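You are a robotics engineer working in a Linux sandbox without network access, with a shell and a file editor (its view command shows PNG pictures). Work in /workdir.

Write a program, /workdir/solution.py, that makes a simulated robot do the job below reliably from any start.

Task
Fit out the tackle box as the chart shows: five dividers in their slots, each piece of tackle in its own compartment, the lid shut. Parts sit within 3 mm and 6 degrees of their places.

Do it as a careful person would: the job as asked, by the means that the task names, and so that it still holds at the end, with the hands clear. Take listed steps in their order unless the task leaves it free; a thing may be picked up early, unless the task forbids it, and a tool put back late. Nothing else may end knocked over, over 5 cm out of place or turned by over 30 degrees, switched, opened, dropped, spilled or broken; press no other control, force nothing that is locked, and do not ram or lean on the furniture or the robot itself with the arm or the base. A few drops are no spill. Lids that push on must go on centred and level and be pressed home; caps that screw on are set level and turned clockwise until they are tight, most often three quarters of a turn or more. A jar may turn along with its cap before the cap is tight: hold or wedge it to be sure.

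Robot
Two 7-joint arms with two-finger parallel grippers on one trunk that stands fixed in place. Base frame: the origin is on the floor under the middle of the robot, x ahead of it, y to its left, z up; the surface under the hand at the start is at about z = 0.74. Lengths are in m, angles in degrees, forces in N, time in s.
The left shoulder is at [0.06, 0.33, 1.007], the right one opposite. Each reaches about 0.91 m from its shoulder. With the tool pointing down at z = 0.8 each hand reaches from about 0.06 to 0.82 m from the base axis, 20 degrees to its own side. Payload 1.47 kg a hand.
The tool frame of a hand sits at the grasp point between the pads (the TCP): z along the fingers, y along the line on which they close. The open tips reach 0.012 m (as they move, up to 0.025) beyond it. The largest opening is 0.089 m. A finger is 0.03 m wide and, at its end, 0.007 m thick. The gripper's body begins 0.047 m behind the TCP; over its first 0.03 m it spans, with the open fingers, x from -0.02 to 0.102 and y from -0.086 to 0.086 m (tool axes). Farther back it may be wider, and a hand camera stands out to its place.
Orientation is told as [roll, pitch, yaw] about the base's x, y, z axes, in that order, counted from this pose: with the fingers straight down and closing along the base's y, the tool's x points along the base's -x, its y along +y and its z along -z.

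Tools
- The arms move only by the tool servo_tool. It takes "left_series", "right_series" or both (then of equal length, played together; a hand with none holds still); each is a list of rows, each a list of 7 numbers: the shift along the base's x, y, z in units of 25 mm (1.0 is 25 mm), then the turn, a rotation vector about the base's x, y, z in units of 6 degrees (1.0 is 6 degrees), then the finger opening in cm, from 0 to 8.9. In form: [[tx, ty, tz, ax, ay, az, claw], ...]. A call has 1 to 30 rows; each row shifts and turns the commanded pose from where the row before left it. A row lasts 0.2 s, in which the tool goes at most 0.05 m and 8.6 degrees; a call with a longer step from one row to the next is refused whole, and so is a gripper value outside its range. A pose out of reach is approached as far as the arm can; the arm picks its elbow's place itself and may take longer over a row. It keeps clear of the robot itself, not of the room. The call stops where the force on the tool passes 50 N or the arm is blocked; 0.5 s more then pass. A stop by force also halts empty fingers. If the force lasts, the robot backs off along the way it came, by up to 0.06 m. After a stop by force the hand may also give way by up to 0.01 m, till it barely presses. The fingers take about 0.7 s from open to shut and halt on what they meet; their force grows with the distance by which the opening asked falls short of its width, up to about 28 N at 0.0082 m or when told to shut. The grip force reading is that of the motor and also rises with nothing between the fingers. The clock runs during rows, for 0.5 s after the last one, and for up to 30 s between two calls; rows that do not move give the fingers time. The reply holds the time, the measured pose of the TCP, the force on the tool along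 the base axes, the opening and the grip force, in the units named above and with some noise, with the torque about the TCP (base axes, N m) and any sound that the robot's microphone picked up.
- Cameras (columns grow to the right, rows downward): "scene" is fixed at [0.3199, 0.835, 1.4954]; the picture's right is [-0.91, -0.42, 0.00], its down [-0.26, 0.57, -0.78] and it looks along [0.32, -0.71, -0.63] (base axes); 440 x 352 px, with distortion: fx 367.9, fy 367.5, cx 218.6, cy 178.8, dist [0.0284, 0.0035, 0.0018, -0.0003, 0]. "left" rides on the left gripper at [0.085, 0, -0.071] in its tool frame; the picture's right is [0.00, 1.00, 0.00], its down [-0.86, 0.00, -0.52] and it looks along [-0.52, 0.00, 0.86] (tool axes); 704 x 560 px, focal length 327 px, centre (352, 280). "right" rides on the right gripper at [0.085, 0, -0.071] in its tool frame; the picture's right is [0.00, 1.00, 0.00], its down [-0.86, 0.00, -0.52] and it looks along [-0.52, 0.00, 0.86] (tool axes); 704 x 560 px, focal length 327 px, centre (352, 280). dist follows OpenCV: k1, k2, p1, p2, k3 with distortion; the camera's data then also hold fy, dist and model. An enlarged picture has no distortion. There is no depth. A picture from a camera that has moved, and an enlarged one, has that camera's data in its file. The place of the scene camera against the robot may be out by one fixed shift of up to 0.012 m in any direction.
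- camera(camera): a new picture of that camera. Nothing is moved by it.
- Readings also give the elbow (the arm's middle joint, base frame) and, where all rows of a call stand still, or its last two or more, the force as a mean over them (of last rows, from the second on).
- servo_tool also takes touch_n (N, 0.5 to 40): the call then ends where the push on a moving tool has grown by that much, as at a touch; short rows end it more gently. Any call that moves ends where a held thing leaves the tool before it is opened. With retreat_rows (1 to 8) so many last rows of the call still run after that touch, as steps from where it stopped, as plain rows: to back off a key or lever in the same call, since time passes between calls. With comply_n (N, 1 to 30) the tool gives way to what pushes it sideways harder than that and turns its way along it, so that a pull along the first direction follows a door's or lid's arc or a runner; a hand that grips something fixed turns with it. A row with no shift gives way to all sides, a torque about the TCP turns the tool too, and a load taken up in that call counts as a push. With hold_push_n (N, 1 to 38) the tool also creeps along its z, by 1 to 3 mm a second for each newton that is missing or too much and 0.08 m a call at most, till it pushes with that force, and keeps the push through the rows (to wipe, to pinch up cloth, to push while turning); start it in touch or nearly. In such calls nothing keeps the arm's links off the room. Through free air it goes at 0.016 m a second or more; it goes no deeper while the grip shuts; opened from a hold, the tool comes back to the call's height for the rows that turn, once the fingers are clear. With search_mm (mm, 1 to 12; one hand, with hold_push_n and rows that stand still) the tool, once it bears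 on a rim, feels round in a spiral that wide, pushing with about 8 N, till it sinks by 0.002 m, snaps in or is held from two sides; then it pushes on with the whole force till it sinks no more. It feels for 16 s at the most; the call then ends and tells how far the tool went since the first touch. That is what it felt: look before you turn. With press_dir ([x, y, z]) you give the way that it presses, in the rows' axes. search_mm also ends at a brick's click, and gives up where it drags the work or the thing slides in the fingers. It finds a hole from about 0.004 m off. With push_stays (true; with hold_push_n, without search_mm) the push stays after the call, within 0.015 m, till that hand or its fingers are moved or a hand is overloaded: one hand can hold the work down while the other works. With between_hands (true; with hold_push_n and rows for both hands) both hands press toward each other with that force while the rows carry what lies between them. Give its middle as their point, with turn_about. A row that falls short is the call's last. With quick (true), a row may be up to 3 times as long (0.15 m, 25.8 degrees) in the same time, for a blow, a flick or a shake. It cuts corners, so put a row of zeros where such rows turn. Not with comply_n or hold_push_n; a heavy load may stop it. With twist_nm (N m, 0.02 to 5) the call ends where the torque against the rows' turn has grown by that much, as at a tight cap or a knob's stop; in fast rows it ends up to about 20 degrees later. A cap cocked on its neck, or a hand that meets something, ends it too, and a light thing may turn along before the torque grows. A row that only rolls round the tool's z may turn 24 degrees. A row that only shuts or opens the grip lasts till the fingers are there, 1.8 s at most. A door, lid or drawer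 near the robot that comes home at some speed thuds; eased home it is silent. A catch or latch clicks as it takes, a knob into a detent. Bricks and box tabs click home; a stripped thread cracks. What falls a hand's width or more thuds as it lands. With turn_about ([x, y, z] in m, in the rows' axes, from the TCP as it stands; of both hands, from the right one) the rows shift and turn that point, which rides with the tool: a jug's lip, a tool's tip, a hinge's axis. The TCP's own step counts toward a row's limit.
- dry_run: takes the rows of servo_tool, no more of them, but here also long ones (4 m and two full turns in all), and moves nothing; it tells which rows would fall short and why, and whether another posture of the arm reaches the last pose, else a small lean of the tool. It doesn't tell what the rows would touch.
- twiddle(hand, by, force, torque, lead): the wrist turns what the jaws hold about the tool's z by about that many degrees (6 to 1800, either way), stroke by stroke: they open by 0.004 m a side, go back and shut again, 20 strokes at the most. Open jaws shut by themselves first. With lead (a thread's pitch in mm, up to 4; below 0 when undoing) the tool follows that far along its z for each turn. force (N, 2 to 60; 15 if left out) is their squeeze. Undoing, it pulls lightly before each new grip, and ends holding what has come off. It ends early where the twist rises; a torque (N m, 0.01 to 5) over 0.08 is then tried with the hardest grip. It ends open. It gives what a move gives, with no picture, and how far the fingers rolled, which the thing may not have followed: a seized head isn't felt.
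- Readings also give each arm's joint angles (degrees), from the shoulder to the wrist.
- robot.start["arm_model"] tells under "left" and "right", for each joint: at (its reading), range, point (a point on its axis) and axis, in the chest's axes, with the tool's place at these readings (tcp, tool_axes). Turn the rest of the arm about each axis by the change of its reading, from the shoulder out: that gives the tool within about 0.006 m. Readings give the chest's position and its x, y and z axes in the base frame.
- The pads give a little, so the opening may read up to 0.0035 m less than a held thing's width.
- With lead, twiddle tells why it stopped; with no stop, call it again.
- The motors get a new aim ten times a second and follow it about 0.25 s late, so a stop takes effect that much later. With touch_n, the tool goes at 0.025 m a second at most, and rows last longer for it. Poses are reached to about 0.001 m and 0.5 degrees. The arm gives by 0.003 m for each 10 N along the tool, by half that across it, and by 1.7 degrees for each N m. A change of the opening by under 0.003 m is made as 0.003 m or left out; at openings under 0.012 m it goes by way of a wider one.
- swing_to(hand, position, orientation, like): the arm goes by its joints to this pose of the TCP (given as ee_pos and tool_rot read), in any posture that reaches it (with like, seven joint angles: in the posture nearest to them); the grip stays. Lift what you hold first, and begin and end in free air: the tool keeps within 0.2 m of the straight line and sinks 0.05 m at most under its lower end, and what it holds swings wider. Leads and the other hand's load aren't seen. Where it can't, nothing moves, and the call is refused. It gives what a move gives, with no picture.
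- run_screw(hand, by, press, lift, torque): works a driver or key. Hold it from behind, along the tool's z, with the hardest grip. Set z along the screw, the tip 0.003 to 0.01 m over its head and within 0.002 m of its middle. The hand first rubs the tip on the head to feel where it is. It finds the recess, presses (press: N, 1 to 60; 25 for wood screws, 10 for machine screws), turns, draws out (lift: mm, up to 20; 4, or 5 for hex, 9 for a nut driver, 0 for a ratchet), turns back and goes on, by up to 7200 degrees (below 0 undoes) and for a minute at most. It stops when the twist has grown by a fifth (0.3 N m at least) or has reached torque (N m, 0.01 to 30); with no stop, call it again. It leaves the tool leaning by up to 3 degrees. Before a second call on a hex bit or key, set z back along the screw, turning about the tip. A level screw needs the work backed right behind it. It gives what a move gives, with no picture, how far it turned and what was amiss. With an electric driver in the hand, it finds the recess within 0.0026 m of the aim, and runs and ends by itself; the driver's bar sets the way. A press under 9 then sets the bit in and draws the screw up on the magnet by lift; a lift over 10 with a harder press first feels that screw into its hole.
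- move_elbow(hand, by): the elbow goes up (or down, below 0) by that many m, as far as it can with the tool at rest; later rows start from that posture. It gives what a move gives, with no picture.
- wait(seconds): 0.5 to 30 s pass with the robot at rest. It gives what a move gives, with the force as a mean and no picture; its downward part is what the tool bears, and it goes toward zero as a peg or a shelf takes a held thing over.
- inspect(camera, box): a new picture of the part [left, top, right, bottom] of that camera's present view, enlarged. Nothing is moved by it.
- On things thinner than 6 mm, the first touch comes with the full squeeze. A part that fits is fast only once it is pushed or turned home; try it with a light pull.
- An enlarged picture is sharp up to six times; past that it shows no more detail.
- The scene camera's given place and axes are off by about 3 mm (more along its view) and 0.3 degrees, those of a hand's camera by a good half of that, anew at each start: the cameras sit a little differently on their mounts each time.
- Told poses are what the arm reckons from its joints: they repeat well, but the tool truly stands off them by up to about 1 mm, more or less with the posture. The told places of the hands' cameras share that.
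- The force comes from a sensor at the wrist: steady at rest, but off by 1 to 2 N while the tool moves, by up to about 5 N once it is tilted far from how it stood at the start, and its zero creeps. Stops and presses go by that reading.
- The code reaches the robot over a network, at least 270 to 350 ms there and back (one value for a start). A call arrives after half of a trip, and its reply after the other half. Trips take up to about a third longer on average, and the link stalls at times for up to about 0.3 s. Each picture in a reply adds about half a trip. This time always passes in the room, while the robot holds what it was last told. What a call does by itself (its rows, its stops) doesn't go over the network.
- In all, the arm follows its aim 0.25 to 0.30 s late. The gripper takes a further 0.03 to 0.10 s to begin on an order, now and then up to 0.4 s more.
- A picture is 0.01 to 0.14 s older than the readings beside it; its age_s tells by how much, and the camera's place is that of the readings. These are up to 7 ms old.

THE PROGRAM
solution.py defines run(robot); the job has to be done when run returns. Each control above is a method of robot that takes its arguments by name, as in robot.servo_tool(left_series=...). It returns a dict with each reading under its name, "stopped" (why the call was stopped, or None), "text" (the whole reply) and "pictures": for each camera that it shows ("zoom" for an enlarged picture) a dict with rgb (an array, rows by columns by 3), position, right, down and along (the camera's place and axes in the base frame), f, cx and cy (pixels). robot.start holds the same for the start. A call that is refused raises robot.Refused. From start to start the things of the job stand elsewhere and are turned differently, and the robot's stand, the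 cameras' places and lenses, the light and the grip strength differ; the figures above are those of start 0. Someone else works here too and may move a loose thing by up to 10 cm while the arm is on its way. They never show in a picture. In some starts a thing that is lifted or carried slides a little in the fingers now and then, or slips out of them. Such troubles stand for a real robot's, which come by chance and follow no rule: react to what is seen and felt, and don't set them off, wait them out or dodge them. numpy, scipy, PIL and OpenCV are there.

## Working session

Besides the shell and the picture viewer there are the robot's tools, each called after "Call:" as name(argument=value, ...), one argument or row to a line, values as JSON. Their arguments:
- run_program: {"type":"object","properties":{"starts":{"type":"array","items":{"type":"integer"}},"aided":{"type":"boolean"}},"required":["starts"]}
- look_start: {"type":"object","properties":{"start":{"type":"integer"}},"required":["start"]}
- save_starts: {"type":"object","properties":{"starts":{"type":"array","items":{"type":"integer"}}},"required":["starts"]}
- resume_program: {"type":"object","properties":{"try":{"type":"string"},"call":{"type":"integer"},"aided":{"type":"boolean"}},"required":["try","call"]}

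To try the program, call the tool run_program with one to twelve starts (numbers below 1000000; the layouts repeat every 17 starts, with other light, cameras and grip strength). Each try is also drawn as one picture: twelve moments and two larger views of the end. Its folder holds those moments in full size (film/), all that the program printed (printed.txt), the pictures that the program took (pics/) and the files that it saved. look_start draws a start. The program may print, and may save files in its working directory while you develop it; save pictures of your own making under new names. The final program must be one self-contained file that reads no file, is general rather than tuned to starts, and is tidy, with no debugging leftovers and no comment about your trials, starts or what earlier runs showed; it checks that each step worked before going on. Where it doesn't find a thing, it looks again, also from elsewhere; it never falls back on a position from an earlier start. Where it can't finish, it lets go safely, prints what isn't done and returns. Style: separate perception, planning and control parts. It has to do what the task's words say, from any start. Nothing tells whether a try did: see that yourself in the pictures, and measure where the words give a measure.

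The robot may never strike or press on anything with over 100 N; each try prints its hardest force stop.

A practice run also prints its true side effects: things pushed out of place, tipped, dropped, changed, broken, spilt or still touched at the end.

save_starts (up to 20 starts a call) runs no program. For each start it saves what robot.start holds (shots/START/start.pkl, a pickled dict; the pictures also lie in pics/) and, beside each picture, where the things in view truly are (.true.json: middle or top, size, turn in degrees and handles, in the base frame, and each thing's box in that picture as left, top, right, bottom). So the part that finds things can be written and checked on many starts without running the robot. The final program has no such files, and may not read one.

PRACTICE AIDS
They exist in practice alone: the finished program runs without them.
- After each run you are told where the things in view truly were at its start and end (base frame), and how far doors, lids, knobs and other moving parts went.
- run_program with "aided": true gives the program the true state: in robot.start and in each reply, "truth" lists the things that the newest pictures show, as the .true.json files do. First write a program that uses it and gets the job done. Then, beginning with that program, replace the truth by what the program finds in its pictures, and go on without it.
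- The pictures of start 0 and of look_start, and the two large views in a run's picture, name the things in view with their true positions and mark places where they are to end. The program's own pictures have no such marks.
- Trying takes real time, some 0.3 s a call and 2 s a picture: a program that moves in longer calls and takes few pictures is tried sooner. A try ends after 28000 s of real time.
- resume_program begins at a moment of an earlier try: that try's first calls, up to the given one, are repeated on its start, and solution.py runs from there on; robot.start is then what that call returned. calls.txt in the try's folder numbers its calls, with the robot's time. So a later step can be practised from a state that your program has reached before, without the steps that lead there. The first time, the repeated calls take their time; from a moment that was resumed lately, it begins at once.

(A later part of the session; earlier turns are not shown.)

```bash
cd /workdir; cat src/p_handle.py; cat dev/ib.py
```

```text
class Handler:
    """Picks things up, puts them down and works the lid."""

    def __init__(self, scout):
        self.scout, self.mover, self.rig, self.scene = scout, scout.mover, scout.rig, scout.scene
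        self.failed = []

    def choose(self, thing, rests, bearings=()):
        """The best hand, grasp and release for bringing a thing to one of the rests, or None.

        Grasps like one that has failed are left out. With bearings, the other hand is sent to watch the box.
        """
        refused = {hand: [] for hand in self.rig.hands}

        def plans(hand):
            unseen = all(view.side != hand.side for view in thing.views)
            transfers = plan_transfers(hand.reach, thing, rests, self.scene.obstacles(thing))
            for cost, (grasp, release) in islice(transfers, 150):
                if len(refused[hand]) > 7:
                    return
                yield cost + 4 * unseen, hand, grasp, release

        for _, hand, grasp, release in heapq.merge(*map(plans, self.rig.hands), key=lambda plan: plan[0]):
            if any(is_alike(grasp.tool, tool) for tool in self.failed + refused[hand]):
                continue
            self.mover.unwind(hand)
            self.mover.stand_by(hand, grasp.tool, bearings)
            if hand.can_reach(hand.reach.within(grasp.tool.raised(0.1)), grasp.tool, grasp.tool.raised(0.06),
                              release.tool.raised(0.05), release.tool):
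                return hand, grasp, release
            refused[hand].append(grasp.tool)
        return None

    def pick(self, hand, thing, grasp):
        """Takes a thing and lifts it."""
        name, width = thing.kind.name, grasp.load.width
        self.mover.travel(hand, grasp.tool.shifted(-0.065 * grasp.way_in), max(grasp.opening, 0.05))
        planned = thing.pose
        if not self.scout.confirm(hand, thing):
            self.failed.append(grasp.tool)
            raise Setback(f"the {name} has moved")
        tool = thing.pose @ planned.inverse() @ grasp.tool
        hand.grip(grasp.opening)
        stopped = hand.move(tool.shifted(-0.03 * grasp.way_in), touch_n=12) or hand.move(tool, step=0.005, touch_n=6)
        blocked = stopped and hand.pose.apart(tool)[0] > 0.003
        if not blocked:
            hand.grip(0.0)
        if blocked or not hand.holds(width):
            hand.grip(grasp.opening)
            hand.move(tool.shifted(-0.06 * grasp.way_in), step=0.02)
            thing.views = ()
            self.failed.append(grasp.tool)
            raise Setback(f"the fingers {'were blocked at' if blocked else 'missed'} the {name}")
        hand.load = grasp.load.slid(hand.pose.inverse() @ tool @ grasp.load.pose, hand.gap)
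        self.scene.things.remove(thing)
        hand.move(hand.pose.shifted(-0.015 * grasp.way_in), hand.pose.shifted(-0.055 * grasp.way_in), step=0.012)
        hand.check_load()

    def best_release(self, hand, rests, like=None):
        """The best release of the load into one of the rests; with like, the tool is turned about as in that one."""
        load = hand.load
        rests = [rest for rest in rests if like is None or (rest.pose @ load.pose.inverse()).apart(like.tool)[1] < 45]
        for _, release in plan_releases(hand.reach, load, rests, self.scene.obstacles()):
            return release
        raise Setback(f"the {load.kind.name} can't be put down as it sits in the fingers")

    def bring_to_box(self, hand, release, bearings):
        """Carries the load to over the front lane, and has the other hand check that the box is still there."""
        hover, box = hover_pose(release.tool, hand.load, 0.024), self.scene.box
        depth = box.local(hover.p)[0] - lane_x(0)
        if (depth > 0.03 and not self.scene.is_over_box(hand.pose.p)) or not self.mover.is_posted(hand.other, bearings):
            self.mover.travel(hand, hover.shifted(-depth * box.R[:, 0]))
            self.mover.post(hand.other, bearings)
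            self.scout.check_box(hand.other)

    def line_up(self, hand, rests_in, release):
        """Holds the load over its place in the box until measuring both no longer changes the release."""
        release = self.best_release(hand, rests_in(self.scene.box), release)
        for _ in range(4):
            hover = hover_pose(release.tool, hand.load, 0.014)
            self.mover.travel(hand, hover)
            measured = self.scout.in_hand(hand)
            hand.check_load()
            release = self.best_release(hand, rests_in(self.scene.box), release)
            shift, angle = hover_pose(release.tool, hand.load, 0.014).apart(hover)
            if shift < 0.005 and angle < 4 and (measured or hand.load.kind is not DIVIDER):
                return release
        raise Setback(f"the {hand.load.kind.name} couldn't be lined up with its place")

    def put_in_box(self, hand, rests_in, release):
        """Lowers the load into its place in the box and lets go; where it catches, tries a little to either side."""
        for aside in (0, 0, 0.001, -0.001):
            release, load = self.line_up(hand, rests_in, release), hand.load
            way = (tilted_entry(release.tool, load, self.scene.box) if load.kind is DIVIDER
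                   else straight_entry(release, load))
            hand.move(*(pose.shifted(aside * self.scene.box.R[:, 0]) for pose in way), step=0.005, touch_n=6)
            hand.check_load()
            short = hand.pose.p[2] - release.tool.p[2]
            if short < 0.003 or (load.kind is not DIVIDER and release.drop + short < GENTLE_DROP):
                self.let_go(hand, load.opening, release.drop + short)
                return
            hand.move(hand.pose.at_height(hover_pose(release.tool, load, 0.014).p[2]), step=0.01)
        raise Setback(f"the {hand.load.kind.name} didn't go in")

    def put_on_table(self, hand, rests):
        release = self.best_release(hand, rests)
        self.mover.travel(hand, release.tool.raised(0.025))
        hand.move(release.tool.raised(-0.001 * (release.drop == 0)), step=0.005, touch_n=4)
        hand.check_load()
        self.let_go(hand, hand.load.width + 0.012, release.drop)

    def put_down_here(self, hand):
        """Lowers the load straight down until it touches, and lets go."""
        tool = hand.pose
        hand.move(tool.raised(TABLE_Z - hand.load.points(tool)[:, 2].min()), step=0.005, touch_n=4)
        self.let_go(hand, hand.load.opening, 0.0)

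    def let_go(self, hand, opening, drop):
        """Opens the fingers and lifts them clear; the load is expected to come to rest that much lower."""
        kind = hand.load.kind
        self.scene.things.append(Sighting(kind, (hand.pose @ hand.load.pose).raised(-drop)))
        hand.load = None
        if kind in SNUG and drop > 0.008:  # Once it has dropped, the fingers have room to come away from the walls.
            hand.grip(max(opening, 0.0248))
            hand.grip(0.0212)
        else:
            hand.grip(opening)
        hand.move(hand.pose.raised(0.01), hand.pose.raised(0.055), step=0.012)

    def drag(self, hand, thing, goals):
        """Presses the shut fingers on a thing and draws it to one of the goals; tells whether there was a way."""
        for goal, way in islice(plan_drags(hand.reach, thing, goals, self.scene.obstacles(thing)), 30):
            if any(is_alike(way[0], tool) for tool in self.failed):
                continue
            self.failed.append(way[0])
            self.mover.make_room(hand, way[0])
            if hand.can_reach(hand.reach.within(way[0].raised(0.1)), way[0], way[-1]):
                break
        else:
            return False
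        self.mover.travel(hand, way[0].raised(0.06), 0.05)
        thing.views = ()
        if not sight_in_place([hand.look()], thing, self.scene.screens(thing)):
            raise Setback(f"the {thing.kind.name} has moved")
        hand.grip(0.0)
        touched = hand.move(way[0].raised(0.03), touch_n=12) or hand.move(way[0].raised(-0.006), step=0.005, touch_n=4)
        height = hand.pose.p[2] - way[0].p[2]
        if touched and height < 0.007:
            hand.move(*(pose.raised(height) for pose in way[1:]), step=0.003, hold_push_n=4)
            thing.pose = goal
        thing.match = 0.0
        hand.move(hand.pose.raised(0.01), hand.pose.raised(0.055), step=0.012)
        return True

    def draw_box_near(self):
        """Draws the box toward the robot if it stands too far off."""
        box = self.scene.box
        hand = min(self.rig.hands, key=lambda hand: np.linalg.norm(box.p - hand.reach.shoulder))
        way = plan_box_draw(hand.reach, box)
        if not way:
            return
        self.mover.travel(hand, way[0].raised(0.08), WIDE_OPEN)
        seen = self.scout.check_box(hand)[1]
        if seen is not None and seen.apart(box)[0] < 0.008:
            hand.grip(0.0)
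            if not (hand.move(way[0].raised(0.02), touch_n=12) or hand.move(way[0], step=0.005, touch_n=4)):
                hand.move(way[1], step=0.005, touch_n=15)
                self.scene.move_box(box.shifted(hand.pose.p - way[0].p + 0.016 * box.R[:, 0]))
            hand.move(hand.pose.shifted(0.004 * box.R[:, 0]), hand.pose.raised(0.08), step=0.012)
            hand.grip(WIDE_OPEN)
            self.scout.check_box(hand)
        raise Setback("the box stood too far off")

    def shut_lid(self):
        """Takes the lid's tab between the open fingers, leads it over and eases it down."""
        scene = self.scene
        options = [(cost, hand, way) for hand in self.rig.hands
                   for cost, way in plan_lid_ways(hand.reach, scene.box, scene.lid)]
        for _, hand, way in sorted(options, key=lambda option: option[0])[:24]:
            entry = way[0][0] @ Pose(np.array([0, 0, -0.05]))
            if not any(is_alike(entry, tool) for tool in self.failed) and hand.can_reach(
                    hand.reach.within(entry.raised(0.03)), *(pose for pose, _ in way[::4]), way[-1][0]):
                break
        else:
            self.failed.clear()
            raise Setback("the lid is out of reach")
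        self.failed.append(entry)
        self.mover.travel(hand, entry, way[0][1])
        before = scene.box
        self.scout.watch(hand)
        if scene.box.apart(before)[0] > 0.008:
            raise Setback("the box has moved")
        poses, gaps = [scene.box @ before.inverse() @ pose for pose, _ in way], [gap for _, gap in way]
        stopped = hand.move(poses[0], step=0.006, touch_n=4) or hand.play(poses[1:], gaps[1:], touch_n=10)
        if stopped:
            hand.grip(hand.gap + 0.01)
        hand.move(hand.pose @ Pose(np.array([0, 0, -0.05])), step=0.01)

from t_drop import *
import pickle
def prep(r):
    kind,vs,sc,th,t=load(r[0]); bl=sc.screens(th); s=FS(sc).come_to_rest(vs,sight_again(vs,th,sc.things,bl),bl)
    b=[x for v in vs for x in v.d['truth'] if x['name']=='tackle box'][0]
    return r[0],s.pose.p,s.pose.R
def get(c):
    kind,vs,sc,th,t=load(c[0]); b=[x for v in vs for x in v.d['truth'] if x['name']=='tackle box'][0]
    def err(pose):
        e=sc.box.R.T@((pose.p-sc.box.p)-(np.array(t['centre'])-[*b['centre'][:2],RIM_Z]))*1000
        return e[0],e[1],0 if kind.form=='round' else wrap(pose.yaw-t['yaw']-180,180)
    return kind,vs,sc,sc.screens(th),Pose(c[1],c[2]),err
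def evaluate(methods,names):
    C=[c for c in pickle.load(open('/workdir/dev/ib.pkl','rb')) if c[0][1] in names]
    global _M; _M=methods
    with mp.Pool(2) as p: R=p.map(_one,C)
    for n in names:
        for i,m in enumerate(methods):
            A=np.array([r[i] for c,r in zip(C,R) if c[0][1]==n])
            print('%-8s %-10s mean %5.1f %5.1f %5.1f sd %4.1f %4.1f %4.1f max %.1f'%(n[:8],m,*A.mean(0),*A.std(0),np.hypot(A[:,0],A[:,1]).max()))
    return C,R
def _one(c):
    kind,vs,sc,bl,pose,err=get(c)
    return [err(f(vs,kind,pose,bl)) for f in _M.values()]
if __name__=='__main__':
    R=pickle.load(open('/tmp/inbox.pkl','rb'))
    with mp.Pool(2) as p: pickle.dump(p.map(prep,R),open('/workdir/dev/ib.pkl','wb'))
    evaluate({'now':lambda vs,k,p,bl:p},[k.name for k in TACKLE])
```

```bash
cd /workdir; cat src/k_scene.py
```

```text
@dataclass
class Scene:
    """What is known of the table at present. It is stale once something is found to have been moved."""
    box: Pose = None
    lid: float = LID_OPEN
    chart: Chart = None
    board: Pose = None
    rack: Pose = None
    things: list = field(default_factory=list)
    seated: set = field(default_factory=set)
    bare: dict = field(default_factory=dict)
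    stale: bool = False

    def move_box(self, box):
        """Takes a new pose of the box; what lies in it goes along."""
        box = box.at_height(RIM_Z)
        for thing in self.things:
            if self.is_over_box(thing.pose.p):
                thing.pose = box @ self.box.inverse() @ thing.pose
        self.box = box

    def move_rack(self, rack):
        """Takes a new pose of the rack; what stands in it goes along."""
        for thing in filter(self.is_racked, self.things):
            thing.pose = rack @ self.rack.inverse() @ thing.pose
        self.rack = rack

    def things_of(self, kind):
        return [thing for thing in self.things if thing.kind is kind]

    def is_over_box(self, point, margin=0.0):
        return (np.abs(self.box.local(point)[:2]) < BOX_HALF + margin).all()

    def is_racked(self, thing):
        return thing.kind is DIVIDER and self.rack is not None and any(
            thing.pose.apart(place)[0] < 0.008 and thing.pose.apart(place)[1] < 1 for place in rack_places(self.rack))

    def is_seated(self, thing):
        return thing.kind is DIVIDER and any(thing.pose.apart(divider_seat(self.box, *slot))[0] < 0.012
                                             for slot in self.seated)

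    def is_packed(self, kind):
        return any(thing.match > 0 and lies_in(thing, self.box, self.chart.compartments[kind])
                   for thing in self.things_of(kind))

    def levels(self, thing):
        """The heights on which a thing may lie where it is."""
        def over(board, kind, margin):
            points = board.local(thing.pose.apply(thing.kind.rough_skin))
            return (np.abs(points[:, :2]) < kind.half[:2] + margin).all(1)

        if self.is_over_box(thing.pose.p):
            return (FLOOR_Z,) if thing.pose.p[2] < RIM_Z - 0.008 else (FLOOR_Z, RIM_Z)
        edge = -0.008 if thing.kind is DIVIDER else 0.005
        if self.rack is None or over(self.rack, RACK, edge).any():
            return TABLE_Z, BOARD_Z, BOARD_Z + RAIL_HEIGHT
        if self.board and over(self.board, BOARD, 0.0).all():
            return (BOARD_Z,)
        return (TABLE_Z, BOARD_Z) if self.board is None or over(self.board, BOARD, edge).any() else (TABLE_Z,)

    def spool_rests(self, point):
        """The poses in which the spool can lie with its middle over a point: flat, or leaning on the board's edge."""
        if self.is_over_box(point):
            return [SPOOL.resting(Pose(point), FLOOR_Z)]
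        outward = np.ones(3)
        if self.board:
            local = self.board.local(point) * [1, 1, 0]
            outward = self.board.R @ (local - np.clip(local, -BOARD.half, BOARD.half))
        gap = np.linalg.norm(outward)
        leaning = spin(heading(outward)) @ turn([0, np.interp(gap, (0, 0.005, 0.018, 0.022), (38, 33, 19, 17)), 0])
        return [SPOOL.resting(Pose(point, axes), level) for axes, level, can_be in (
            (np.eye(3), BOARD_Z, gap < 0.003), (leaning, TABLE_Z, 0 < gap < 0.025), (np.eye(3), TABLE_Z, gap > 0.019))
            if can_be]

    def room(self, points):
        """How far round each of the points the table is bare."""
        cells = ((points[:, :2] - WORK_AREA[0]) / PLAN_CELL).T
        return np.max([np.zeros(len(points))]
                      + [ndimage.map_coordinates(plan, cells, order=0) for plan in self.bare.values()], 0)

    def boards(self):
        return (board_blocks(self.board) if self.board else []) + (rack_blocks(self.rack) if self.rack else [])

    def screens(self, thing=None):
        """What may hide a thing from a camera."""
        if self.box is None:
            return []
        blocks = wall_blocks(self.box) + lid_blocks(self.box, self.lid) + ([self.chart.block] if self.chart else [])
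        blocks += [Block(divider_seat(self.box, *slot), DIVIDER.half) for slot in self.seated]
        if thing is not None:
            blocks += [Block(other.pose, DIVIDER.half) for other in self.things_of(DIVIDER) if other is not thing]
            top = thing.pose.apply(thing.kind.points)[:, 2].max()
            blocks += [block for block in nearby(self.boards(), thing.pose.p, 0.04)
                       if block.corners()[:, 2].max() > min(top, BOARD_Z + RAIL_HEIGHT - 0.0005)]
        return blocks

    def obstacles(self, apart_from=None):
        return ([TABLE] + self.screens() + ([floor_block(self.box), *rib_blocks(self.box)] if self.box else [])
                + self.boards() + [thing for thing in self.things if thing is not apart_from])


def lies_in(thing, box, cell):
    """Whether a thing lies down in a compartment."""
    points = box.local(thing.pose.apply(thing.kind.points)) - cell.middle
    return (np.abs(points[:, :2]) < cell.half + 0.005).all() and points[:, 2].max() < -0.001


def faces_right(thing, box, cell):
    """Whether a thing is turned roughly as the chart shows it."""
    if thing.kind.form == "long":
        return abs(wrap(thing.pose.yaw - box.yaw - 90 * cell.head)) < 45
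    return thing.kind is not TUB or thing.pose.R[2, 2] > 0.7


def neat_pose(thing, box, cell):
    """The thing's pose, slid to the middle of a compartment and turned along its lane."""
    pose = thing.pose.shifted((box.apply(cell.middle) - thing.pose.p) * [1, 1, 0])
    return pose.turned(UP * wrap(box.yaw + 90 - pose.yaw, 180)) if thing.kind.form == "long" else pose


# ---- Ways and viewpoints ---------------------------------------------------------------------------------------------

def plan_route(reach, start, yaw, goal, gap, obstacles, load):
    """Poses to pass through to a goal, with the hand and its load clear of the obstacles; None if there are none."""
    def room(pose):
        free = hand_clearance(pose, gap, obstacles, 0.02)
        return free if load is None else clearance(load.points(pose), obstacles, free)

    def routes():
        yield [goal]
        for height, drawn_in in product((0.8, 0.85, 0.9, 0.98), (0.02, 0.1, 0.2)):
            height = max(height, min(start.p[2], goal.p[2]))
            yield [*(reach.within(pose.at_height(max(pose.p[2], height)), drawn_in) for pose in (start, goal)), goal]

    if room(goal) < 0:
        return None
    wanted, best = min(room(start), room(goal)) - 0.003, (0.0, None)
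    for route in routes():
        least = np.inf
        for pose in reach.sweep(start, yaw, route, 0.02, 12.0):
            least = min(least, room(pose), 0.02 + reach.spare(pose))
            if least < min(best[0], wanted):
                break
        if least >= wanted:
            return route
        if least > best[0]:
            best = (least, route)
    return best[1]


def camera_pose(position, target, above=8.0):
    """The tool pose that has its camera at a position, looking over a target so that the fingers don't hide it."""
    sight = np.asarray(target) - position
    pitch = angle_between(CAMERA.R[:, 2], UP) - angle_between(sight, -UP) - above
    return Pose(np.array(position, float), tool_pose(position, heading(sight), pitch).R) @ Pose(-CAMERA.p)


def close_view(reach, point, yaw, obstacles):
    """The cost and the tool pose of the best view of a point from near by, with a yaw near the given one; or None."""
    options = []
    for offset, pitch, roll in product((-15, 0, 15), (0, -15, 15, -30), (0, -15, 15)):
        tool = tool_pose(point, yaw + offset, pitch, roll) @ Pose(np.array([0, 0, -0.1]))
        options.append((reach.strain(tool) + lean_cost(tool.R[2, 2]) + abs(offset) / 10, tool))
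    for cost, tool in sorted(options, key=lambda option: option[0]):
        camera = (tool @ CAMERA).p
        if (cost < np.inf and hand_clearance(tool, WIDE_OPEN, obstacles) > 0.02
                and all(block.entry(camera, point - camera) > 0.8 for block in obstacles if isinstance(block, Block))):
            return cost, tool
    return None


def watch_posts(box, sign, bearings):
    """Tool poses at one side of the box, from which the camera sees what is held over it."""
    return [camera_pose(box.apply(spin(-sign * bearing) @ [-0.35, 0, 0.15]), box.p) for bearing in bearings]


# ---- Taking hold and letting go --------------------------------------------------------------------------------------

@dataclass(frozen=True, eq=False)
class Load:
    """A thing between the fingers: its pose in the tool frame and the opening that it leaves them."""
    kind: Kind
    pose: Pose
    width: float

    @property
    def opening(self):
        """An opening that just frees it."""
        return self.width + (0.008 if self.kind is DIVIDER else 0.0022)

    def slid(self, pose, width):
        """The load at another pose between the fingers, which keep it in their middle."""
        return Load(self.kind, pose.shifted([0, self.pose.p[1] - pose.p[1], 0]), width)

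    def points(self, tool):
        return (tool @ self.pose).apply(self.kind.rough_skin)


@dataclass(frozen=True, eq=False)
class Grasp:
    """A tool pose round a thing, the load that it makes, and the opening to come with."""
    tool: Pose
    load: Load
    opening: float

    @property
    def way_in(self):
        return most_downward(self.tool.R[:, 1])


@dataclass(frozen=True, eq=False)
class Rest:
    """A pose in which a thing may be left, from which heights it may be let go, and how far along x it may be off."""
    pose: Pose
    cost: float
    drops: tuple
    leeway: float = 0.0


@dataclass(frozen=True, eq=False)
class Release:
    """Where to let go of a thing for a rest; it is then above that rest by the drop and beside it by the shift."""
    rest: Rest
    tool: Pose
    drop: float
    shift: np.ndarray


COST_LIMIT = 52.0
BOX_REACH = 0.672  # From a shoulder to the middle of a box whose back lane and lid the hand can still get at.
GENTLE_DROP, SNUG_DROP = 0.012, 0.0095
TURNING_HOLDS = (Hold(0.0055), Hold(0.0055, 0.009, 0, 1), Hold(0.0055, -0.009, 0, 1))
PLAYS = ((0.0045, 9), (0.007, 5), (0.012, 2), (0.018, 0))  # By how much open fingers clear a thing, and its cost.
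PAD = grid(np.linspace(-PAD_HALF, PAD_HALF, 61), [0.0], np.linspace(-0.012, 0, 13))


def most_downward(closing):
    return unit(closing * closing[2] - UP)


def closing_lines(thing):
    """The directions along which the fingers may close on a thing, each with the pose to go by and the holds."""
    kind, pose = thing.kind, thing.pose
    if kind.form == "plate":
        by_edges = tuple(Hold(0.0013, place, 0, 2) for place in (-0.01, 0.01, 0.0))
        lines = [(pose.R[:, 1], kind.holds)] if abs(pose.R[2, 1]) < 0.8 else []
        lines += [(line, by_edges) for line in pose.R.T[::2] if abs(line[2]) < 0.55 and abs(pose.R[2, 1]) > 0.3]
        return [(sign * line, pose, holds) for line, holds in lines for sign in (-1, 1)]
    axis = pose.R[:, 0 if kind.form == "long" else 2]
    upright = abs(axis[2]) > 0.7
    level = unit(cross(axis, [0, 1, 0] if upright else UP))
    lines = [turn(axis * angle) @ level for angle in range(0, 360, 15 if upright else 10)]
    if kind.form == "long":
        return [(line, pose, kind.holds) for line in lines if abs(line[2]) < 0.55]
    stands = axis[2] > 0.7 or (upright and kind is SPOOL)

    def rolled(line):
        return Pose(pose.p, np.column_stack([cross(line, axis), line, axis]))

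    by_ends = [(sign * axis, rolled(level), (Hold(0.004, 0, 0, 3),)) for sign in (-1, 1) if abs(axis[2]) < 0.4]
    return by_ends + [(line, rolled(line), kind.holds if stands else TURNING_HOLDS)
                      for line in lines if abs(line[2]) < 0.55]


def tips_at(pose, axes, hold):
    """The tool's axes at the middle between the finger tips, placed for a hold on a thing."""
    line, pad = axes[:, 1], PAD @ axes.T
    along, down = min(pose.R.T, key=lambda axis: abs(axis[2]) + 5 * abs(axis @ line)), most_downward(line)
    if hold.side:
        corner = PAD_HALF * axes[:, 0] * -np.sign(hold.side * along @ axes[:, 0])
        return Pose(pose.p + hold.place * along - corner + hold.bite / (axes[:, 2] @ down) * axes[:, 2], axes)
    depth = pad @ down
    chord = (pad @ along)[depth > depth.max() - 0.003]
    middle = (chord.max() + chord.min()) / 2
    return Pose(pose.p + (hold.place - middle) * along + (hold.bite - depth.max()) * down, axes)


def grasp_at(kind, pose, tips, hold, obstacles):
    """The cost of the best grasp with the finger tips about as given, and that grasp; None where there's no room."""
    skin, down = tips.local(pose.apply(kind.skin)), most_downward(tips.R[:, 1])
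    between = skin[(np.abs(skin[:, 0]) <= PAD_HALF) & (skin[:, 2] <= 0), 1]
    if len(between) < 4:
        return None
    width, thin = np.ptp(between), kind is DIVIDER and hold not in kind.holds
    asides = (0,) if hold.side or thin else (0, -0.004, 0.004, -0.008, 0.008)
    shorts = (0, 0.0015, 0.003)[:2 if hold.side else 3] if hold.bite > 0.005 and kind is not SINKER else (0,)
    near, margin = nearby(obstacles, tips.p, 0.07), 0.0001 if thin else 0.0012

    def has_room(tool, play):
        return all(is_clear(finger_points(tool.shifted(-back * down), width + 1.15 * play), near,
                            margin / 2 if 0 < play < 0.005 else margin) for back in (0, 0.015))

    options = []
    for aside, short in product(asides, shorts):
        cost = abs(aside) * 300 + short * 1500
        tool = tips.shifted(tips.R @ [aside, 0, -tip_reach(width)] - short * down)
        if all(cost < option[0] for option in options) and has_room(tool, 0.0):
            plays = takewhile(lambda way: has_room(tool, way[0]), PLAYS)
            options += [(cost + extra, play, tool) for play, extra in plays]
    if not options:
        return None
    cost, play, tool = min(options, key=lambda option: option[0])
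    room = min(clearance(body_points(tool.shifted(-back * down), gap), obstacles, 0.015)
               for back, gap in ((0, width + play), (0.065, max(width + play, 0.05))))
    grasp = Grasp(tool, Load(kind, tool.inverse() @ pose, width), width + play)
    return (cost + 300 * (0.015 - room), grasp) if room > 0.005 else None


def release_at(reach, load, rest, obstacles, give=0.0):
    """The cost of letting go as near to a rest as the hand has room for, and that release; None where it has none.

    The fingers' margin is less by the give.
    """
    lowest = rest.pose @ load.pose.inverse()
    if reach.strain(lowest.raised(0.04)) == np.inf:
        return None
    near, options = nearby(obstacles, lowest.p, 0.06), []
    margins = ((load.width, 0.0004),) if load.kind in SNUG else ((load.width, 0.001), (load.opening, 0.0005))

    def fits(tool):
        return (all(is_clear(finger_points(tool.raised(up), gap), near, margin - give)
                    for up, (gap, margin) in product((0, 0.008, 0.016), margins))
                and is_clear(body_points(tool, load.opening), obstacles, 0.004))

    for slide in (0, 0.0015, -0.0015, 0.003, -0.003, 0.0038, 0.005, -0.005, 0.007):
        shift, cost = slide * unit(rest.pose.R[:, 0] * [1, 1, 0] + 1e-9), (slide / 0.002) ** 2
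        if abs(slide) > rest.leeway or any(cost >= option[0] for option in options):
            continue
        if fits(lowest.shifted(shift).raised(rest.drops[1])):
            drop = next(drop for drop in (*np.arange(*rest.drops, 0.0015), rest.drops[1])
                        if fits(lowest.shifted(shift).raised(drop)))
            options.append((cost + (drop / 0.004) ** 2, Release(rest, lowest.shifted(shift).raised(drop), drop, shift)))
    if not options:
        return None
    cost, release = min(options, key=lambda option: option[0])
    room = clearance(body_points(release.tool, load.opening), obstacles, 0.01)
    cost += reach.strain(release.tool.raised(0.03)) + 300 * (0.01 - room)
    return (cost, release) if cost < np.inf else None


def in_order(options, work_out, patience=25):
    """Yields (cost, result), cheap ones first; work_out gives an option's further cost and its result, or None."""
    ready = []
    for number, (cost, *option) in enumerate(sorted(options, key=lambda option: option[0])):
        while ready and (ready[0][0] <= cost or len(ready) >= patience):
            yield heapq.heappop(ready)[::2]
        worked = work_out(*option) if cost < COST_LIMIT else None
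        if worked:
            heapq.heappush(ready, (cost + worked[0], number, worked[1]))
    yield from (entry[::2] for entry in sorted(ready))


def plan_releases(reach, load, rests, obstacles):
    """The ways, best first, to leave a load in one of the rests; those that are a tight fit come last."""
    options = [(rest.cost + lean_cost(rest.pose.R[2] @ load.pose.R[2]), rest) for rest in rests]
    for give in (0.0, 0.0005):
        yield from in_order(options, partial(release_at, reach, load, obstacles=obstacles, give=give))


def approaches(reach, thing):
    """The ways to come at a thing: each one's cost, the thing's pose to go by, the finger tips' pose and the hold."""
    pitches = (0, -8, 8, -16, 16, -24, 24, -34, 34, -45, 45, -52, 52)
    for (line, pose, holds), pitch in product(closing_lines(thing), pitches):
        along = turn(line * pitch) @ most_downward(line)
        for hold in holds:
            tips = tips_at(pose, np.column_stack([cross(line, along), line, along]), hold)
            cost = reach.strain(tips.shifted(0.03 * UP - 0.025 * along)) + lean_cost(along[2]) + 18 * line[2] ** 2
            if cost < COST_LIMIT:
                yield cost + hold.cost, pose, tips, hold


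def plan_grasps(reach, thing, obstacles):
    """The easy grasps of a thing by each of its holds, best first, wherever it is to go."""
    ways = sorted(approaches(reach, thing), key=lambda way: way[0])
    options = [way for hold in {way[3] for way in ways} for way in islice((one for one in ways if one[3] == hold), 8)]
    return in_order(options, lambda *approach: grasp_at(thing.kind, *approach, obstacles))


def plan_transfers(reach, thing, rests, obstacles):
    """The pairs of a grasp and a release, best first, that bring a thing to one of the rests."""
    near, options = nearby(obstacles, thing.pose.p, 0.3), []
    ups, rest_costs = np.reshape([rest.pose.R[2] for rest in rests], (-1, 3)), [rest.cost for rest in rests]
    for cost, pose, tips, hold in approaches(reach, thing):
        costs = cost + lean_cost(ups @ pose.R.T @ tips.R[:, 2]) + rest_costs
        options += [(costs[index], (pose, tips, hold), rests[index]) for index in np.flatnonzero(costs < COST_LIMIT)]

    @lru_cache(maxsize=None)
    def grasp_for(approach):
        return grasp_at(thing.kind, *approach, near)

    def work_out(approach, rest):
        grasp = grasp_for(approach)
        release = grasp and release_at(reach, grasp[1].load, rest, obstacles)
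        return release and (grasp[0] + release[0], (grasp[1], release[1]))

    return in_order(options, work_out)


def compartment_rests(box, cell, kind, rough=False):
    """The ways to lie in a compartment as the chart shows it; if rough, any way up and let go from the rim's height."""
    if kind.form == "long":
        turns = [(0.15 * abs(roll) + (pitch / 4) ** 2,
                  spin(90 * cell.head) @ turn([0, kind.pitch + pitch, 0]) @ turn([roll, 0, 0]))
                 for roll, pitch in product((0, -7, 7, -18, 18) if rough else (0, -7, 7), (0, -7, 7))]
    else:
        sides = (0, 180) if kind is SPOOL else range(0, 360, 90) if rough else (0,)
        turns = [(3 * (roll != pitch), spin(yaw) @ turn([roll, pitch, 0]) @ turn([0, side, 0]))
                 for yaw, side in product(range(0, 360, 90), sides)
                 for roll, pitch in ((0, 0), (7, 0), (-7, 0), (0, 7), (0, -7))]
    leeway = cell.half[1] - kind.half[0] - 0.0015 if kind.form == "long" else 0.0
    drops = (SNUG_DROP if kind in SNUG else 0.0, 0.034 if rough else GENTLE_DROP)
    return [Rest(kind.resting(box @ Pose(cell.middle, axes), FLOOR_Z + 0.0005), cost, drops, leeway)
            for cost, axes in turns]


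def slot_rests(box, lane, slot):
    return [Rest(divider_seat(box, lane, slot) @ Pose(R=turn([over, 0, 0]) @ spin(yaw)), 0.0, (0.0, GENTLE_DROP))
            for over, yaw in product((0, 180), (0, 180))]


def table_turns(scene, kind, start, righting):
    """The costs and the orientations, in the box's axes, of the ways in which a thing may be set on the table.

    One move turns a thing over by a quarter at most. When righting, it has to end upright or more so than it starts;
    a squat thing that is left on the edge of its base drops onto that base.
    """
    if kind.form == "long":
        head = 90 * scene.chart.compartments[kind].head
        return [(abs(yaw) / 20 + (pitch / 6) ** 2 + abs(roll) / 6,
                 spin(head + yaw) @ turn([0, kind.pitch + pitch, 0]) @ turn([roll, 0, 0]))
                for yaw, pitch, roll in product((0, -45, 45, -90, 90, 180), (0, -12, 12), (0, -12, 12))]
    sides = [*range(0, 360, 90), *((-28, -14, 14, 28) if righting and kind in (TUB, SINKER) else ())]
    tilts = [turn([0, side, 0]) @ spin(90 * (kind is DIVIDER)) for side in sides]
    upright = abs if kind in (SPOOL, DIVIDER) else float
    return [(abs(wrap(yaw, 180)) / (45 if abs(tilt[2, 2]) < 0.5 else 180)
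             + min(2, 4 * np.sqrt(1 - upright(tilt[2, 2]))) * (1 if abs(tilt[2, 2]) < 0.5 else 3), spin(yaw) @ tilt)
            for tilt, yaw in product(tilts, range(0, 360, 30))
            if not righting or upright(tilt[2, 2]) > min(upright(start.R[2, 2]) + 0.5, 0.85)]


def table_rests(scene, kind, start, apart_from=None, righting=False):
    """Rests on bare parts of the table, preferably in front of the box, where both hands can get at a thing."""
    obstacles, ideal = scene.obstacles(apart_from)[1:], scene.box.apply([-BOX_HALF[0] - 0.045, 0, -BOX_HEIGHT])
    spots = np.pad(grid(*(np.arange(low, high, 0.01) for low, high in WORK_AREA.T)), ((0, 0), (0, 1)))
    spots = spots[scene.room(spots) > 0.03] + TABLE_Z * UP
    costs = (np.linalg.norm(spots - ideal, axis=1) + 0.4 * np.linalg.norm(spots - start.p, axis=1)
             - 2 * np.minimum(scene.room(spots), 0.055))
    chosen = []
    for spot in spots[np.argsort(costs)]:
        if (len(chosen) < 4 and all(np.linalg.norm(spot - other) > 0.07 for other in chosen)
                and is_clear(spot + UP * np.array([[0.005], [0.06], [0.12]]), obstacles, 0.04)):
            chosen.append(spot)
    rests = [Rest(kind.resting(Pose(spot, scene.box.R @ axes), TABLE_Z), cost + 1.5 * number,
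                  (0.0, 0.0 if kind is DIVIDER and abs(axes[2, 1]) < 0.5 else 0.006))
             for (number, spot), (cost, axes) in product(enumerate(chosen), table_turns(scene, kind, start, righting))]
    return [rest for rest in rests for points in [rest.pose.apply(kind.rough_skin)]
            if scene.room(points).min() > 0.015 and is_clear(points, obstacles, 0.02)]
```

```bash
cd /workdir; cat src/j_plan.py | sed -n 1,109p; grep -n "def plan_drags" -A45 src/l_moves.py; cat dev/t_drop.py | head -60; cat dev/hooks.py | head -120
```

```text
# ======================================================================================================================
# Planning
# ======================================================================================================================

@dataclass(frozen=True, eq=False)
class Reach:
    """What one arm can reach, from its model."""
    shoulder: np.ndarray
    length: float
    wrist_back: float
    wrist_aside: float
    sign: int

    @staticmethod
    def of(readings, side):
        model = readings["arm_model"][side]
        points = np.array(model["point"])
        wrist = Pose(np.array(model["tcp"]), np.array(model["tool_axes"]).T).local(points[5])
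        length = np.linalg.norm(points[3] - points[1]) + np.linalg.norm(points[5] - points[3])
        return Reach(points[1] + readings["chest position"], length, -wrist[2], np.hypot(*wrist[:2]),
                     1 if side == "left" else -1)

    def spare(self, tool):
        """How much farther the arm could stretch at that pose."""
        shoulder = tool.local(self.shoulder)
        return self.length - np.hypot(shoulder[2] + self.wrist_back, np.hypot(*shoulder[:2]) - self.wrist_aside)

    def middle_yaw(self, tool):
        """The yaw at which the last joint is in the middle of its range of nearly one turn."""
        return heading(tool.p - self.wrist_back * tool.R[:, 2] - self.shoulder) + 180 * self.sign

    def within(self, tool, spare=0.02):
        """The pose, drawn toward the shoulder until the arm has that much to spare."""
        toward = unit((self.shoulder - tool.p) * [1, 1, 0])
        poses = (tool.shifted(toward * way) for way in np.arange(0, 0.4, 0.01))
        return next((pose for pose in poses if self.spare(pose) >= spare), tool)

    def strain(self, tool):
        """A cost for a pose that stretches the arm or winds up the wrist; infinite out of reach."""
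        spare = self.spare(tool)
        if spare < 0.012:
            return np.inf
        spare_turn = 180 - abs(wrap(lean_and_yaw(tool.R)[1] - self.middle_yaw(tool)))
        return 150 * max(0.035 - spare, 0) + max(25 - spare_turn, 0) * (0.15 if spare > 0.08 else 0.4)

    def sweep(self, start, yaw, goals, step, turn_step=8.0):
        """Poses along straight moves through the goals, which turn the way round that the last joint allows."""
        poses = []
        for goal in goals:
            lean, (last_lean, last_yaw) = lean_and_yaw(start.R)[0], lean_and_yaw(goal.R)
            last_yaw, middle = yaw + wrap(last_yaw - yaw), self.middle_yaw(goal)
            if abs(last_yaw - middle) > 183 and (abs(last_yaw - yaw) > 20 or np.linalg.norm(goal.p - start.p) > 0.12):
                last_yaw = middle + wrap(last_yaw - middle)
            angle = np.linalg.norm(last_lean - lean) + abs(last_yaw - yaw)
            count = int(np.ceil(max(np.linalg.norm(goal.p - start.p) / step, angle / turn_step, 1)))
            poses += [Pose(start.p + t * (goal.p - start.p),
                           turn(lean + t * (last_lean - lean)) @ spin(yaw + t * (last_yaw - yaw)) @ FINGERS_DOWN)
                      for t in np.arange(1, count + 1) / count]
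            start, yaw = goal, last_yaw
        return poses


def lean_cost(rise):
    """A cost for a tool whose fingers point along a direction with that z."""
    return (np.degrees(np.arccos(np.clip(-rise, -1, 1))) / 12) ** 2


@lru_cache(maxsize=None)
def hand_points(fifths_of_mm):
    gap = fifths_of_mm / 5000
    return (np.concatenate([block.surface(0.004) for block in finger_blocks(gap)]),
            np.concatenate([block.surface(0.014) for block in body_blocks(gap)]))


def finger_points(tool, gap):
    return tool.apply(hand_points(round(gap * 5000))[0])


def body_points(tool, gap):
    return tool.apply(hand_points(round(gap * 5000))[1])


def distances(points, obstacles, enough):
    """The least distance of the points from each obstacle that may be nearer than enough; below 0 inside it."""
    columns = np.ascontiguousarray(points.T)
    low, high = columns.min(1), columns.max(1)
    middle, radius = (low + high) / 2, np.linalg.norm(high - low) / 2
    return (float(obstacle.distance(points).min()) for obstacle in obstacles
            if obstacle.distance(middle) - radius < enough)


def clearance(points, obstacles, enough=0.03):
    return min([enough, *distances(points, obstacles, enough)])


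def is_clear(points, obstacles, margin):
    return all(distance >= margin for distance in distances(points, obstacles, margin))


def hand_clearance(tool, gap, obstacles, enough=0.03):
    return clearance(body_points(tool, gap), obstacles, clearance(finger_points(tool, gap), obstacles, enough))


def nearby(obstacles, point, radius):
    """The obstacles within a radius of a point, nearest first."""
    return sorted((obstacle for obstacle in obstacles if obstacle.distance(point) < radius),
                  key=lambda obstacle: obstacle.distance(point))

81:def plan_drags(reach, thing, goals, obstacles):
82-    """The ways, best first, to draw a thing to one of the goals with the shut fingers pressed on its top.
83-
84-    Each is the goal and the tool's poses on the way.
85-    """
86-    crest, near, presses = crest_of(thing), nearby(obstacles, thing.pose.p, 0.3), []
87-    is_long = thing.kind.form == "long"
88-    for yaw, pitch, roll in product(range(0, 360, 45), (0, -15, 15, -30, 30), (0, -15, 15)):
89-        tool = tool_pose(crest, yaw + is_long * thing.pose.yaw, pitch, roll)
90-        tips = finger_points(tool, 0.0)
91-        tool = tool.shifted(crest - tips[tips[:, 2] < tips[:, 2].min() + 0.0005].mean(0))
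92-        askew = 2 * abs(np.sin(np.radians(yaw))) + 20 * is_long * abs(tool.R[:, 2] @ thing.pose.R[:, 1])
93-        cost = reach.strain(tool.raised(0.02)) + 2 * lean_cost(tool.R[2, 2]) + askew
94-        presses += [(cost + 300 * abs(aside), tool.shifted(aside * tool.R[:, 0]))
95-                    for aside in ((0,) if pitch else (0, -0.005, 0.005, -0.01, 0.01))]
96-
97-    def work_out(tool, goal):
98-        way = [step @ thing.pose.inverse() @ tool for step in slide_between(thing.pose, goal)]
99-        if all(is_clear(finger_points(pose, 0.0), near, 0.0005) and is_clear(body_points(pose, 0.0), near, 0.006)
100-               for pose in [*way, tool.raised(0.012), tool.raised(0.03)]):
101-            return 0.0, (goal, way)
102-        return None
103-
104-    options = [(press[0] + cost, press[1], goal) for press, (cost, goal) in product(presses, goals)]
105-    return (result for _, result in in_order(options, work_out))
106-
107-
108-def plan_box_draw(reach, box):
109-    """Tool poses for shut fingers that hook behind the box's front wall and draw it near; none if it is near enough."""
110-    excess = np.linalg.norm((box.p - reach.shoulder)[:2]) - BOX_REACH
111-    if excess < 0:
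112-        return []
113-    hook = tool_pose(box.apply([lane_x(0), 0, tip_reach(0.0) - 0.009]), box.yaw - 90 * reach.sign)
114-    return [hook, hook.shifted(-(0.016 + min(excess + 0.025, 0.07)) * box.R[:, 0])]
115-
116-
117-def fork_pose(box, angle, lean, side_lean, yaw, gap, offset):
118-    """The tool pose with the lid's tab between the fingers, offset from their middle toward the far finger.
119-
120-    The fingers close across the hinge. They lean forward, toward the box, and sideways about their closing line. The
121-    more squarely they point at the lid, the farther they have to reach past the tab to get behind it.
122-    """
123-    axes = box.R @ turn([0, -lean, 0]) @ turn([side_lean, 0, 0]) @ spin(yaw) @ FINGERS_DOWN
124-    far, forward = box.R @ turn([0, -lean, 0]) @ [1, 0, 0], box.R @ turn([0, -lean, 0]) @ -UP
125-    tips = np.array([[side * 0.015, 0, tip_reach(gap)] for side in (-1, 1)]) @ axes.T
126-    leading = tips[np.argmax(tips @ forward)] * min(abs(side_lean) / 20, 0.6) + tips.mean(0) * max(
import os; os.environ['OMP_NUM_THREADS']='1'; os.environ['OPENBLAS_NUM_THREADS']='1'
from sc import *
import re, multiprocessing as mp
cv2.setNumThreads(1)
class FS(Scout):
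    def __init__(s,sc): s.scene=sc
def cases(runs,names):
    for run in runs:
        seen=[]
        for l in open(glob.glob('/workdir/runs/%s*/log.txt'%run)[0]):
            m=re.search(r'inspect True (.*?) m\d.*\[([\d, ]+)\]',l)
            if m and m[1] in names:
                ns=eval('[%s]'%m[2]); v=V(run,ns[-1])[0]; sc=scene_at(v); c=sc.things_of(KN[m[1]])
                if not c or not v.d['truth']: continue
                th=min(c,key=lambda t:np.linalg.norm((t.pose.p-(Pose(*v.d['tool'])@Pose(np.array([0,0,.1]))).p)[:2])); t=truth_of([v],KN[m[1]],th.pose.p)
                if t and sum(np.linalg.norm(np.array(t['centre'])-x)<.003 for x in seen)<2:
                    seen.append(np.array(t['centre'])); yield run,m[1],ns
def load(a):
    run,name,ns=a; kind=KN[name]; vs=V(run,*ns); sc=scene_at(vs[-1]); v=vs[-1]
    th=min(sc.things_of(kind),key=lambda t:np.linalg.norm((t.pose.p-(Pose(*v.d['tool'])@Pose(np.array([0,0,.1]))).p)[:2]))
    return kind,vs,sc,th,truth_of(vs,kind,th.pose.p)
def one(a):
    kind,vs,sc,th,t=load(a); t0=time.time()
    s=sight_again(vs,th,sc.things,sc.screens(th))
    if s is None: return '%s %s %s NONE'%a
    s=FS(sc).come_to_rest(vs,s,sc.screens(th)); z=s.pose.apply(kind.points)[:,2]
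    d=(s.pose.p-t['centre'])*1000; dz=(np.array([z.min(),z.max()])-t['foot_top_z'])*1000
    y=0 if kind.form=='round' else wrap(s.pose.yaw-t['yaw']-(90 if kind is DIVIDER else 180),180 if kind is DIVIDER else 360)
    if kind is DIVIDER and t['tilt']>30: y=0
    bad=np.abs(d).max()>3.5 or np.abs(dz).max()>3.5 or abs(y)>6
    return '%s%s %s %s m%.2f d %s z %s yaw %.0f tilt %.0f/%s at %s ft %s %.1fs'%('BAD ' if bad else '',*a,s.match,','.join('%.0f'%x for x in d),','.join('%.0f'%x for x in dz),y,angle_between(s.pose.R[:,2],UP),t['tilt'],t['centre'],t['foot_top_z'],time.time()-t0)
if __name__=='__main__':
    jobs=list(cases(sys.argv[2:],sys.argv[1].split(',')))
    with mp.Pool(2) as p:
        for r in p.map(one,jobs): print(r.replace('_start','_'))

# ---- dev hooks
import pickle as _pk, time as _tm, traceback as _tb
_S=dict(n=0,truth={},job=None,t0=_tm.time(),div=[],log=open('log.txt','w'),stops=0)
_KEY={'minnow':'minnow','pencil':'pencil','crank':'crank','popper':'popper','sinker':'sinker','bead tub':'tub','float':'float','leader spool':'spool','divider':'yellow divider'}
def _log(*a):
    print('[%d %.0fs]'%(_S['n'],_S['job'].rig.readings['t'] if _S['job'] else 0),*a,file=_S['log'],flush=True)
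_print=print
def print(*a,**k):
    if 'file' not in k: _print('[%d]'%_S['n'],*[str(x)[:150] for x in a]); _log('PRINT',*a)
    else: _print(*a,**k)
_call=Rig.call
def _c(self,control,**a):
    _S['n']+=1
    if _S['n']==_S.get('limit',1150): raise KeyboardInterrupt
    r=_call(self,control,**a)
    if r.get('truth') and control in('camera','inspect'):
        _S['last']=r['truth']
    extra=[l[:160] for l in r['text'].split('\n') if control=='servo_tool' and not l.startswith(('left_','right_','chest','t:')) and 'joints allow' not in l and l.strip()]
    if extra: _log('  reply',str(extra)[:130])
    if control=='dry_run' and 'fall short' in r['text']: _log('  dry',r['text'][:200].replace('\n',' '))
    if control=='swing_to': _log('unwound',a['hand'],_v(r[a['hand']+'_joint angles']))
    return r
Rig.call=_c
_look=Hand.look
def _l(self,at=None,zoom=1.0):
    v=_look(self,at,zoom); sc=_S['job'].scene; v.n=_S['n']; v.truth=_S.get('last')
    if _S.get('keep',True):
        _pk.dump(dict(pic=dict(rgb=(v.rgb*self.white*255).round().astype(np.uint8),position=v.camera.p,right=v.camera.R[:,0],down=v.camera.R[:,1],along=v.camera.R[:,2],f=v.focal,cx=v.centre[0]+.5,cy=v.centre[1]+.5),white=self.white,hands=[(b.pose.p,b.pose.R,b.half) for b in v.hands],truth=v.truth,box=sc.box and (sc.box.p,sc.box.R),side=self.side,seated=set(sc.seated),things=[(t.kind.name,t.pose.p,t.pose.R,t.match) for t in sc.things],tool=(self.pose.p,self.pose.R),load=self.load and (self.load.kind.name,self.load.pose.p,self.load.pose.R,self.load.width),board=sc.board and (sc.board.p,sc.board.R),rack=sc.rack and (sc.rack.p,sc.rack.R)),open('v%03d.pkl'%v.n,'wb'))
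    return v
Hand.look=_l
def _tr(kind,p):
    c=[t for t in (_S.get('last') or []) if _KEY[kind.name] in t['name']]
    return min(c,key=lambda t:np.linalg.norm(np.array(t['centre'])-p)) if c else None
def _v(a): return ','.join('%.0f'%x for x in a)
def _err(kind,pose):
    t=_tr(kind,pose.p); tilt=angle_between(pose.R[:,2],UP)
    if not t: return 'at %s y%.0f t%.0f'%(_v(pose.p*1000),pose.yaw,tilt)
    return 'err %s yaw %.0f tilt %.0f/%s'%(_v((pose.p-t['centre'])*1000),wrap(pose.yaw-t['yaw']-(90 if kind is DIVIDER else 180),180 if kind is DIVIDER else 360) if kind.form!='round' else 0,tilt,t['tilt'])
def _wrap(cls,name,after=None,before=None):
    f=getattr(cls,name); static=isinstance(cls.__dict__[name],staticmethod)
    def g(*a,**k):
        if before: before(*a,**k)
        t=_tm.time(); r=f(*a,**k); _S['dt']=_tm.time()-t
        if after: after(r,*a,**k)
        return r
    setattr(cls,name,staticmethod(g) if static else g)
def _t(p): return '%s y%.0f l%.0f'%(_v(p.p*1000),lean_and_yaw(p.R)[1],angle_between(p.R[:,2],-UP))
def _inbox(s,t):
    if t.kind is DIVIDER or not s.scene.is_over_box(t.pose.p): return ''
    c=s.scene.chart.compartments[t.kind]; return 'OFF %s y%.0f'%(_v((s.scene.box.local(t.pose.p)-c.middle)[:2]*1000),wrap(t.pose.yaw-s.scene.box.yaw-90))
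_wrap(Scout,'inspect',lambda r,s,t:_log('inspect',r,t.kind.name,'m%.2f'%t.match,_err(t.kind,t.pose),_inbox(s,t),[v.n for v in t.views]))
_wrap(Scout,'confirm',lambda r,s,h,t:_log('confirm',r,'m%.2f %s'%(t.match,_err(t.kind,t.pose))))
_wrap(Scout,'in_hand',lambda r,s,h:_log('in_hand',r,_err(h.load.kind,h.pose@h.load.pose),'moved %.1fmm %.1fdeg'%(1000*_S['held'].apart(h.load.pose)[0],_S['held'].apart(h.load.pose)[1]),'gap',h.gap),lambda s,h:_S.update(held=h.load.pose))
_wrap(Scout,'survey',lambda r,s,h,k,w=False:_log('survey',h.side,w,' '.join('%s %.2f'%(t.kind.name[:3],t.match) for t in s.scene.things if t.kind in k),'board',s.scene.board and _v(s.scene.board.p*1000),'rack',s.scene.rack and _v(s.scene.rack.p*1000)))
_wrap(Scout,'calibrate',lambda r,s,h:_log('cal',h.side,h.mount_error.p.round(4),turn_vector(h.mount_error.R).round(2),s.scene.box.p.round(4),round(s.scene.box.yaw,1)))
_wrap(Scout,'read_chart',lambda r,s:_log('chart',s.scene.chart.slots,[(c.lane,c.left,c.head) for c in s.scene.chart.compartments.values()]))
_wrap(Scout,'check_slot',lambda r,s,sl,v=None:_log('slot',sl,sl in s.scene.seated,_err(DIVIDER,divider_seat(s.scene.box,*sl))))
_wrap(Handler,'choose',lambda r,s,t,re,b=():_log('choose',t.kind.name,'%.0fs'%_S['dt'],r and '%s %s open %.0f/%.1f -> %s drop %.0f shift %.0f'%(r[0].side,_t(r[1].tool),1000*r[1].opening,1000*r[1].load.width,_t(r[2].tool),1000*r[2].drop,1000*np.linalg.norm(r[2].shift))))
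_wrap(Handler,'pick',lambda r,s,h,t,g:_log('picked gap',h.gap))
_wrap(Handler,'drag',lambda r,s,h,t,g:(print if r else _log)('drag',t.kind.name,r,len(g),_t(h.pose),'%.0fs'%_S['dt']))
_wrap(Handler,'put_on_table',lambda r,s,h,t:print('set down',s.scene.things[-1].kind.name,_v(s.scene.things[-1].pose.p*1000)))
_wrap(Handler,'let_go',None,lambda s,h,o,d:_log('let go',_t(h.pose),'drop %.0f'%(1000*d),'F',h.reading('ft_force')))
_gr=Hand.grip
def _g(self,gap):
    g=self.gap; _gr(self,gap)
    if _S.get('letting'): _log('   grip',g,'ask %.4f'%gap,'->',self.gap)
Hand.grip=_g
_wrap(Handler,'let_go',lambda r,s,h,o,d:(_S.update(letting=0),_log('   lifted F',h.reading('ft_force'))),lambda *a:_S.update(letting=1))
_wrap(Scout,'look_at_lid',lambda r,s:_log('lid',s.scene.lid,[t.get('now') for t in _S.get('last') or [] if 'lid' in t['name']]))
_mb=Scene.move_box
def _m(self,box):
    if self.box is not None and self.box.apart(box)[0]>0.006: print('box moved',_v((box.p-self.box.p)*1000))
    _mb(self,box)
Scene.move_box=_m
_att=Job.attempt
def _a(self,step,*a):
    def g(*a):
        try: return step(*a)
        except (ValueError,cv2.error): _print(_tb.format_exc()[-700:]); raise
    return _att(self,g,*a)
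Job.attempt=_a
def _verdict(job):
    T={}
    for cam in ('scene','left','right'):
        for t in job.rig.call('camera',camera=cam).get('truth') or []: T[t['name'],str(t['centre'])]=t
    T=list(T.values()); b=[t for t in T if t['name']=='tackle box']
    if not b: return
    box=level_pose(*b[0]['centre'][:2],RIM_Z,b[0]['yaw']+90); out=[]
    for k,c in job.scene.chart.compartments.items():
        for t in T:
            if _KEY[k.name] in t['name']:
                d=(box.local(t['centre'])-c.middle)*1000; out.append('%s %.0f,%.0f,%.0f%s t%d'%(k.name[:3],d[0],d[1],d[2]+33-1000*k.half[2],' y%d'%wrap(t['yaw']+180-box.yaw-90) if k.form=='long' else '',t['tilt']))
    _print('END',' | '.join(out),'lid',[t['now'] for t in T if 'lid' in t['name']])
def _main(job): job.do()
def run(robot):
    job=_S['job']=Job(robot)
    try:
        _main(job)
    except (Exception,KeyboardInterrupt): _print(_tb.format_exc()[-900:])
    finally:
        if job.scene.chart: _verdict(job)
        job.finish()
        _print('calls',_S['n'],'t',job.rig.readings['t'],'real %.0f'%(_tm.time()-_S['t0']))
```

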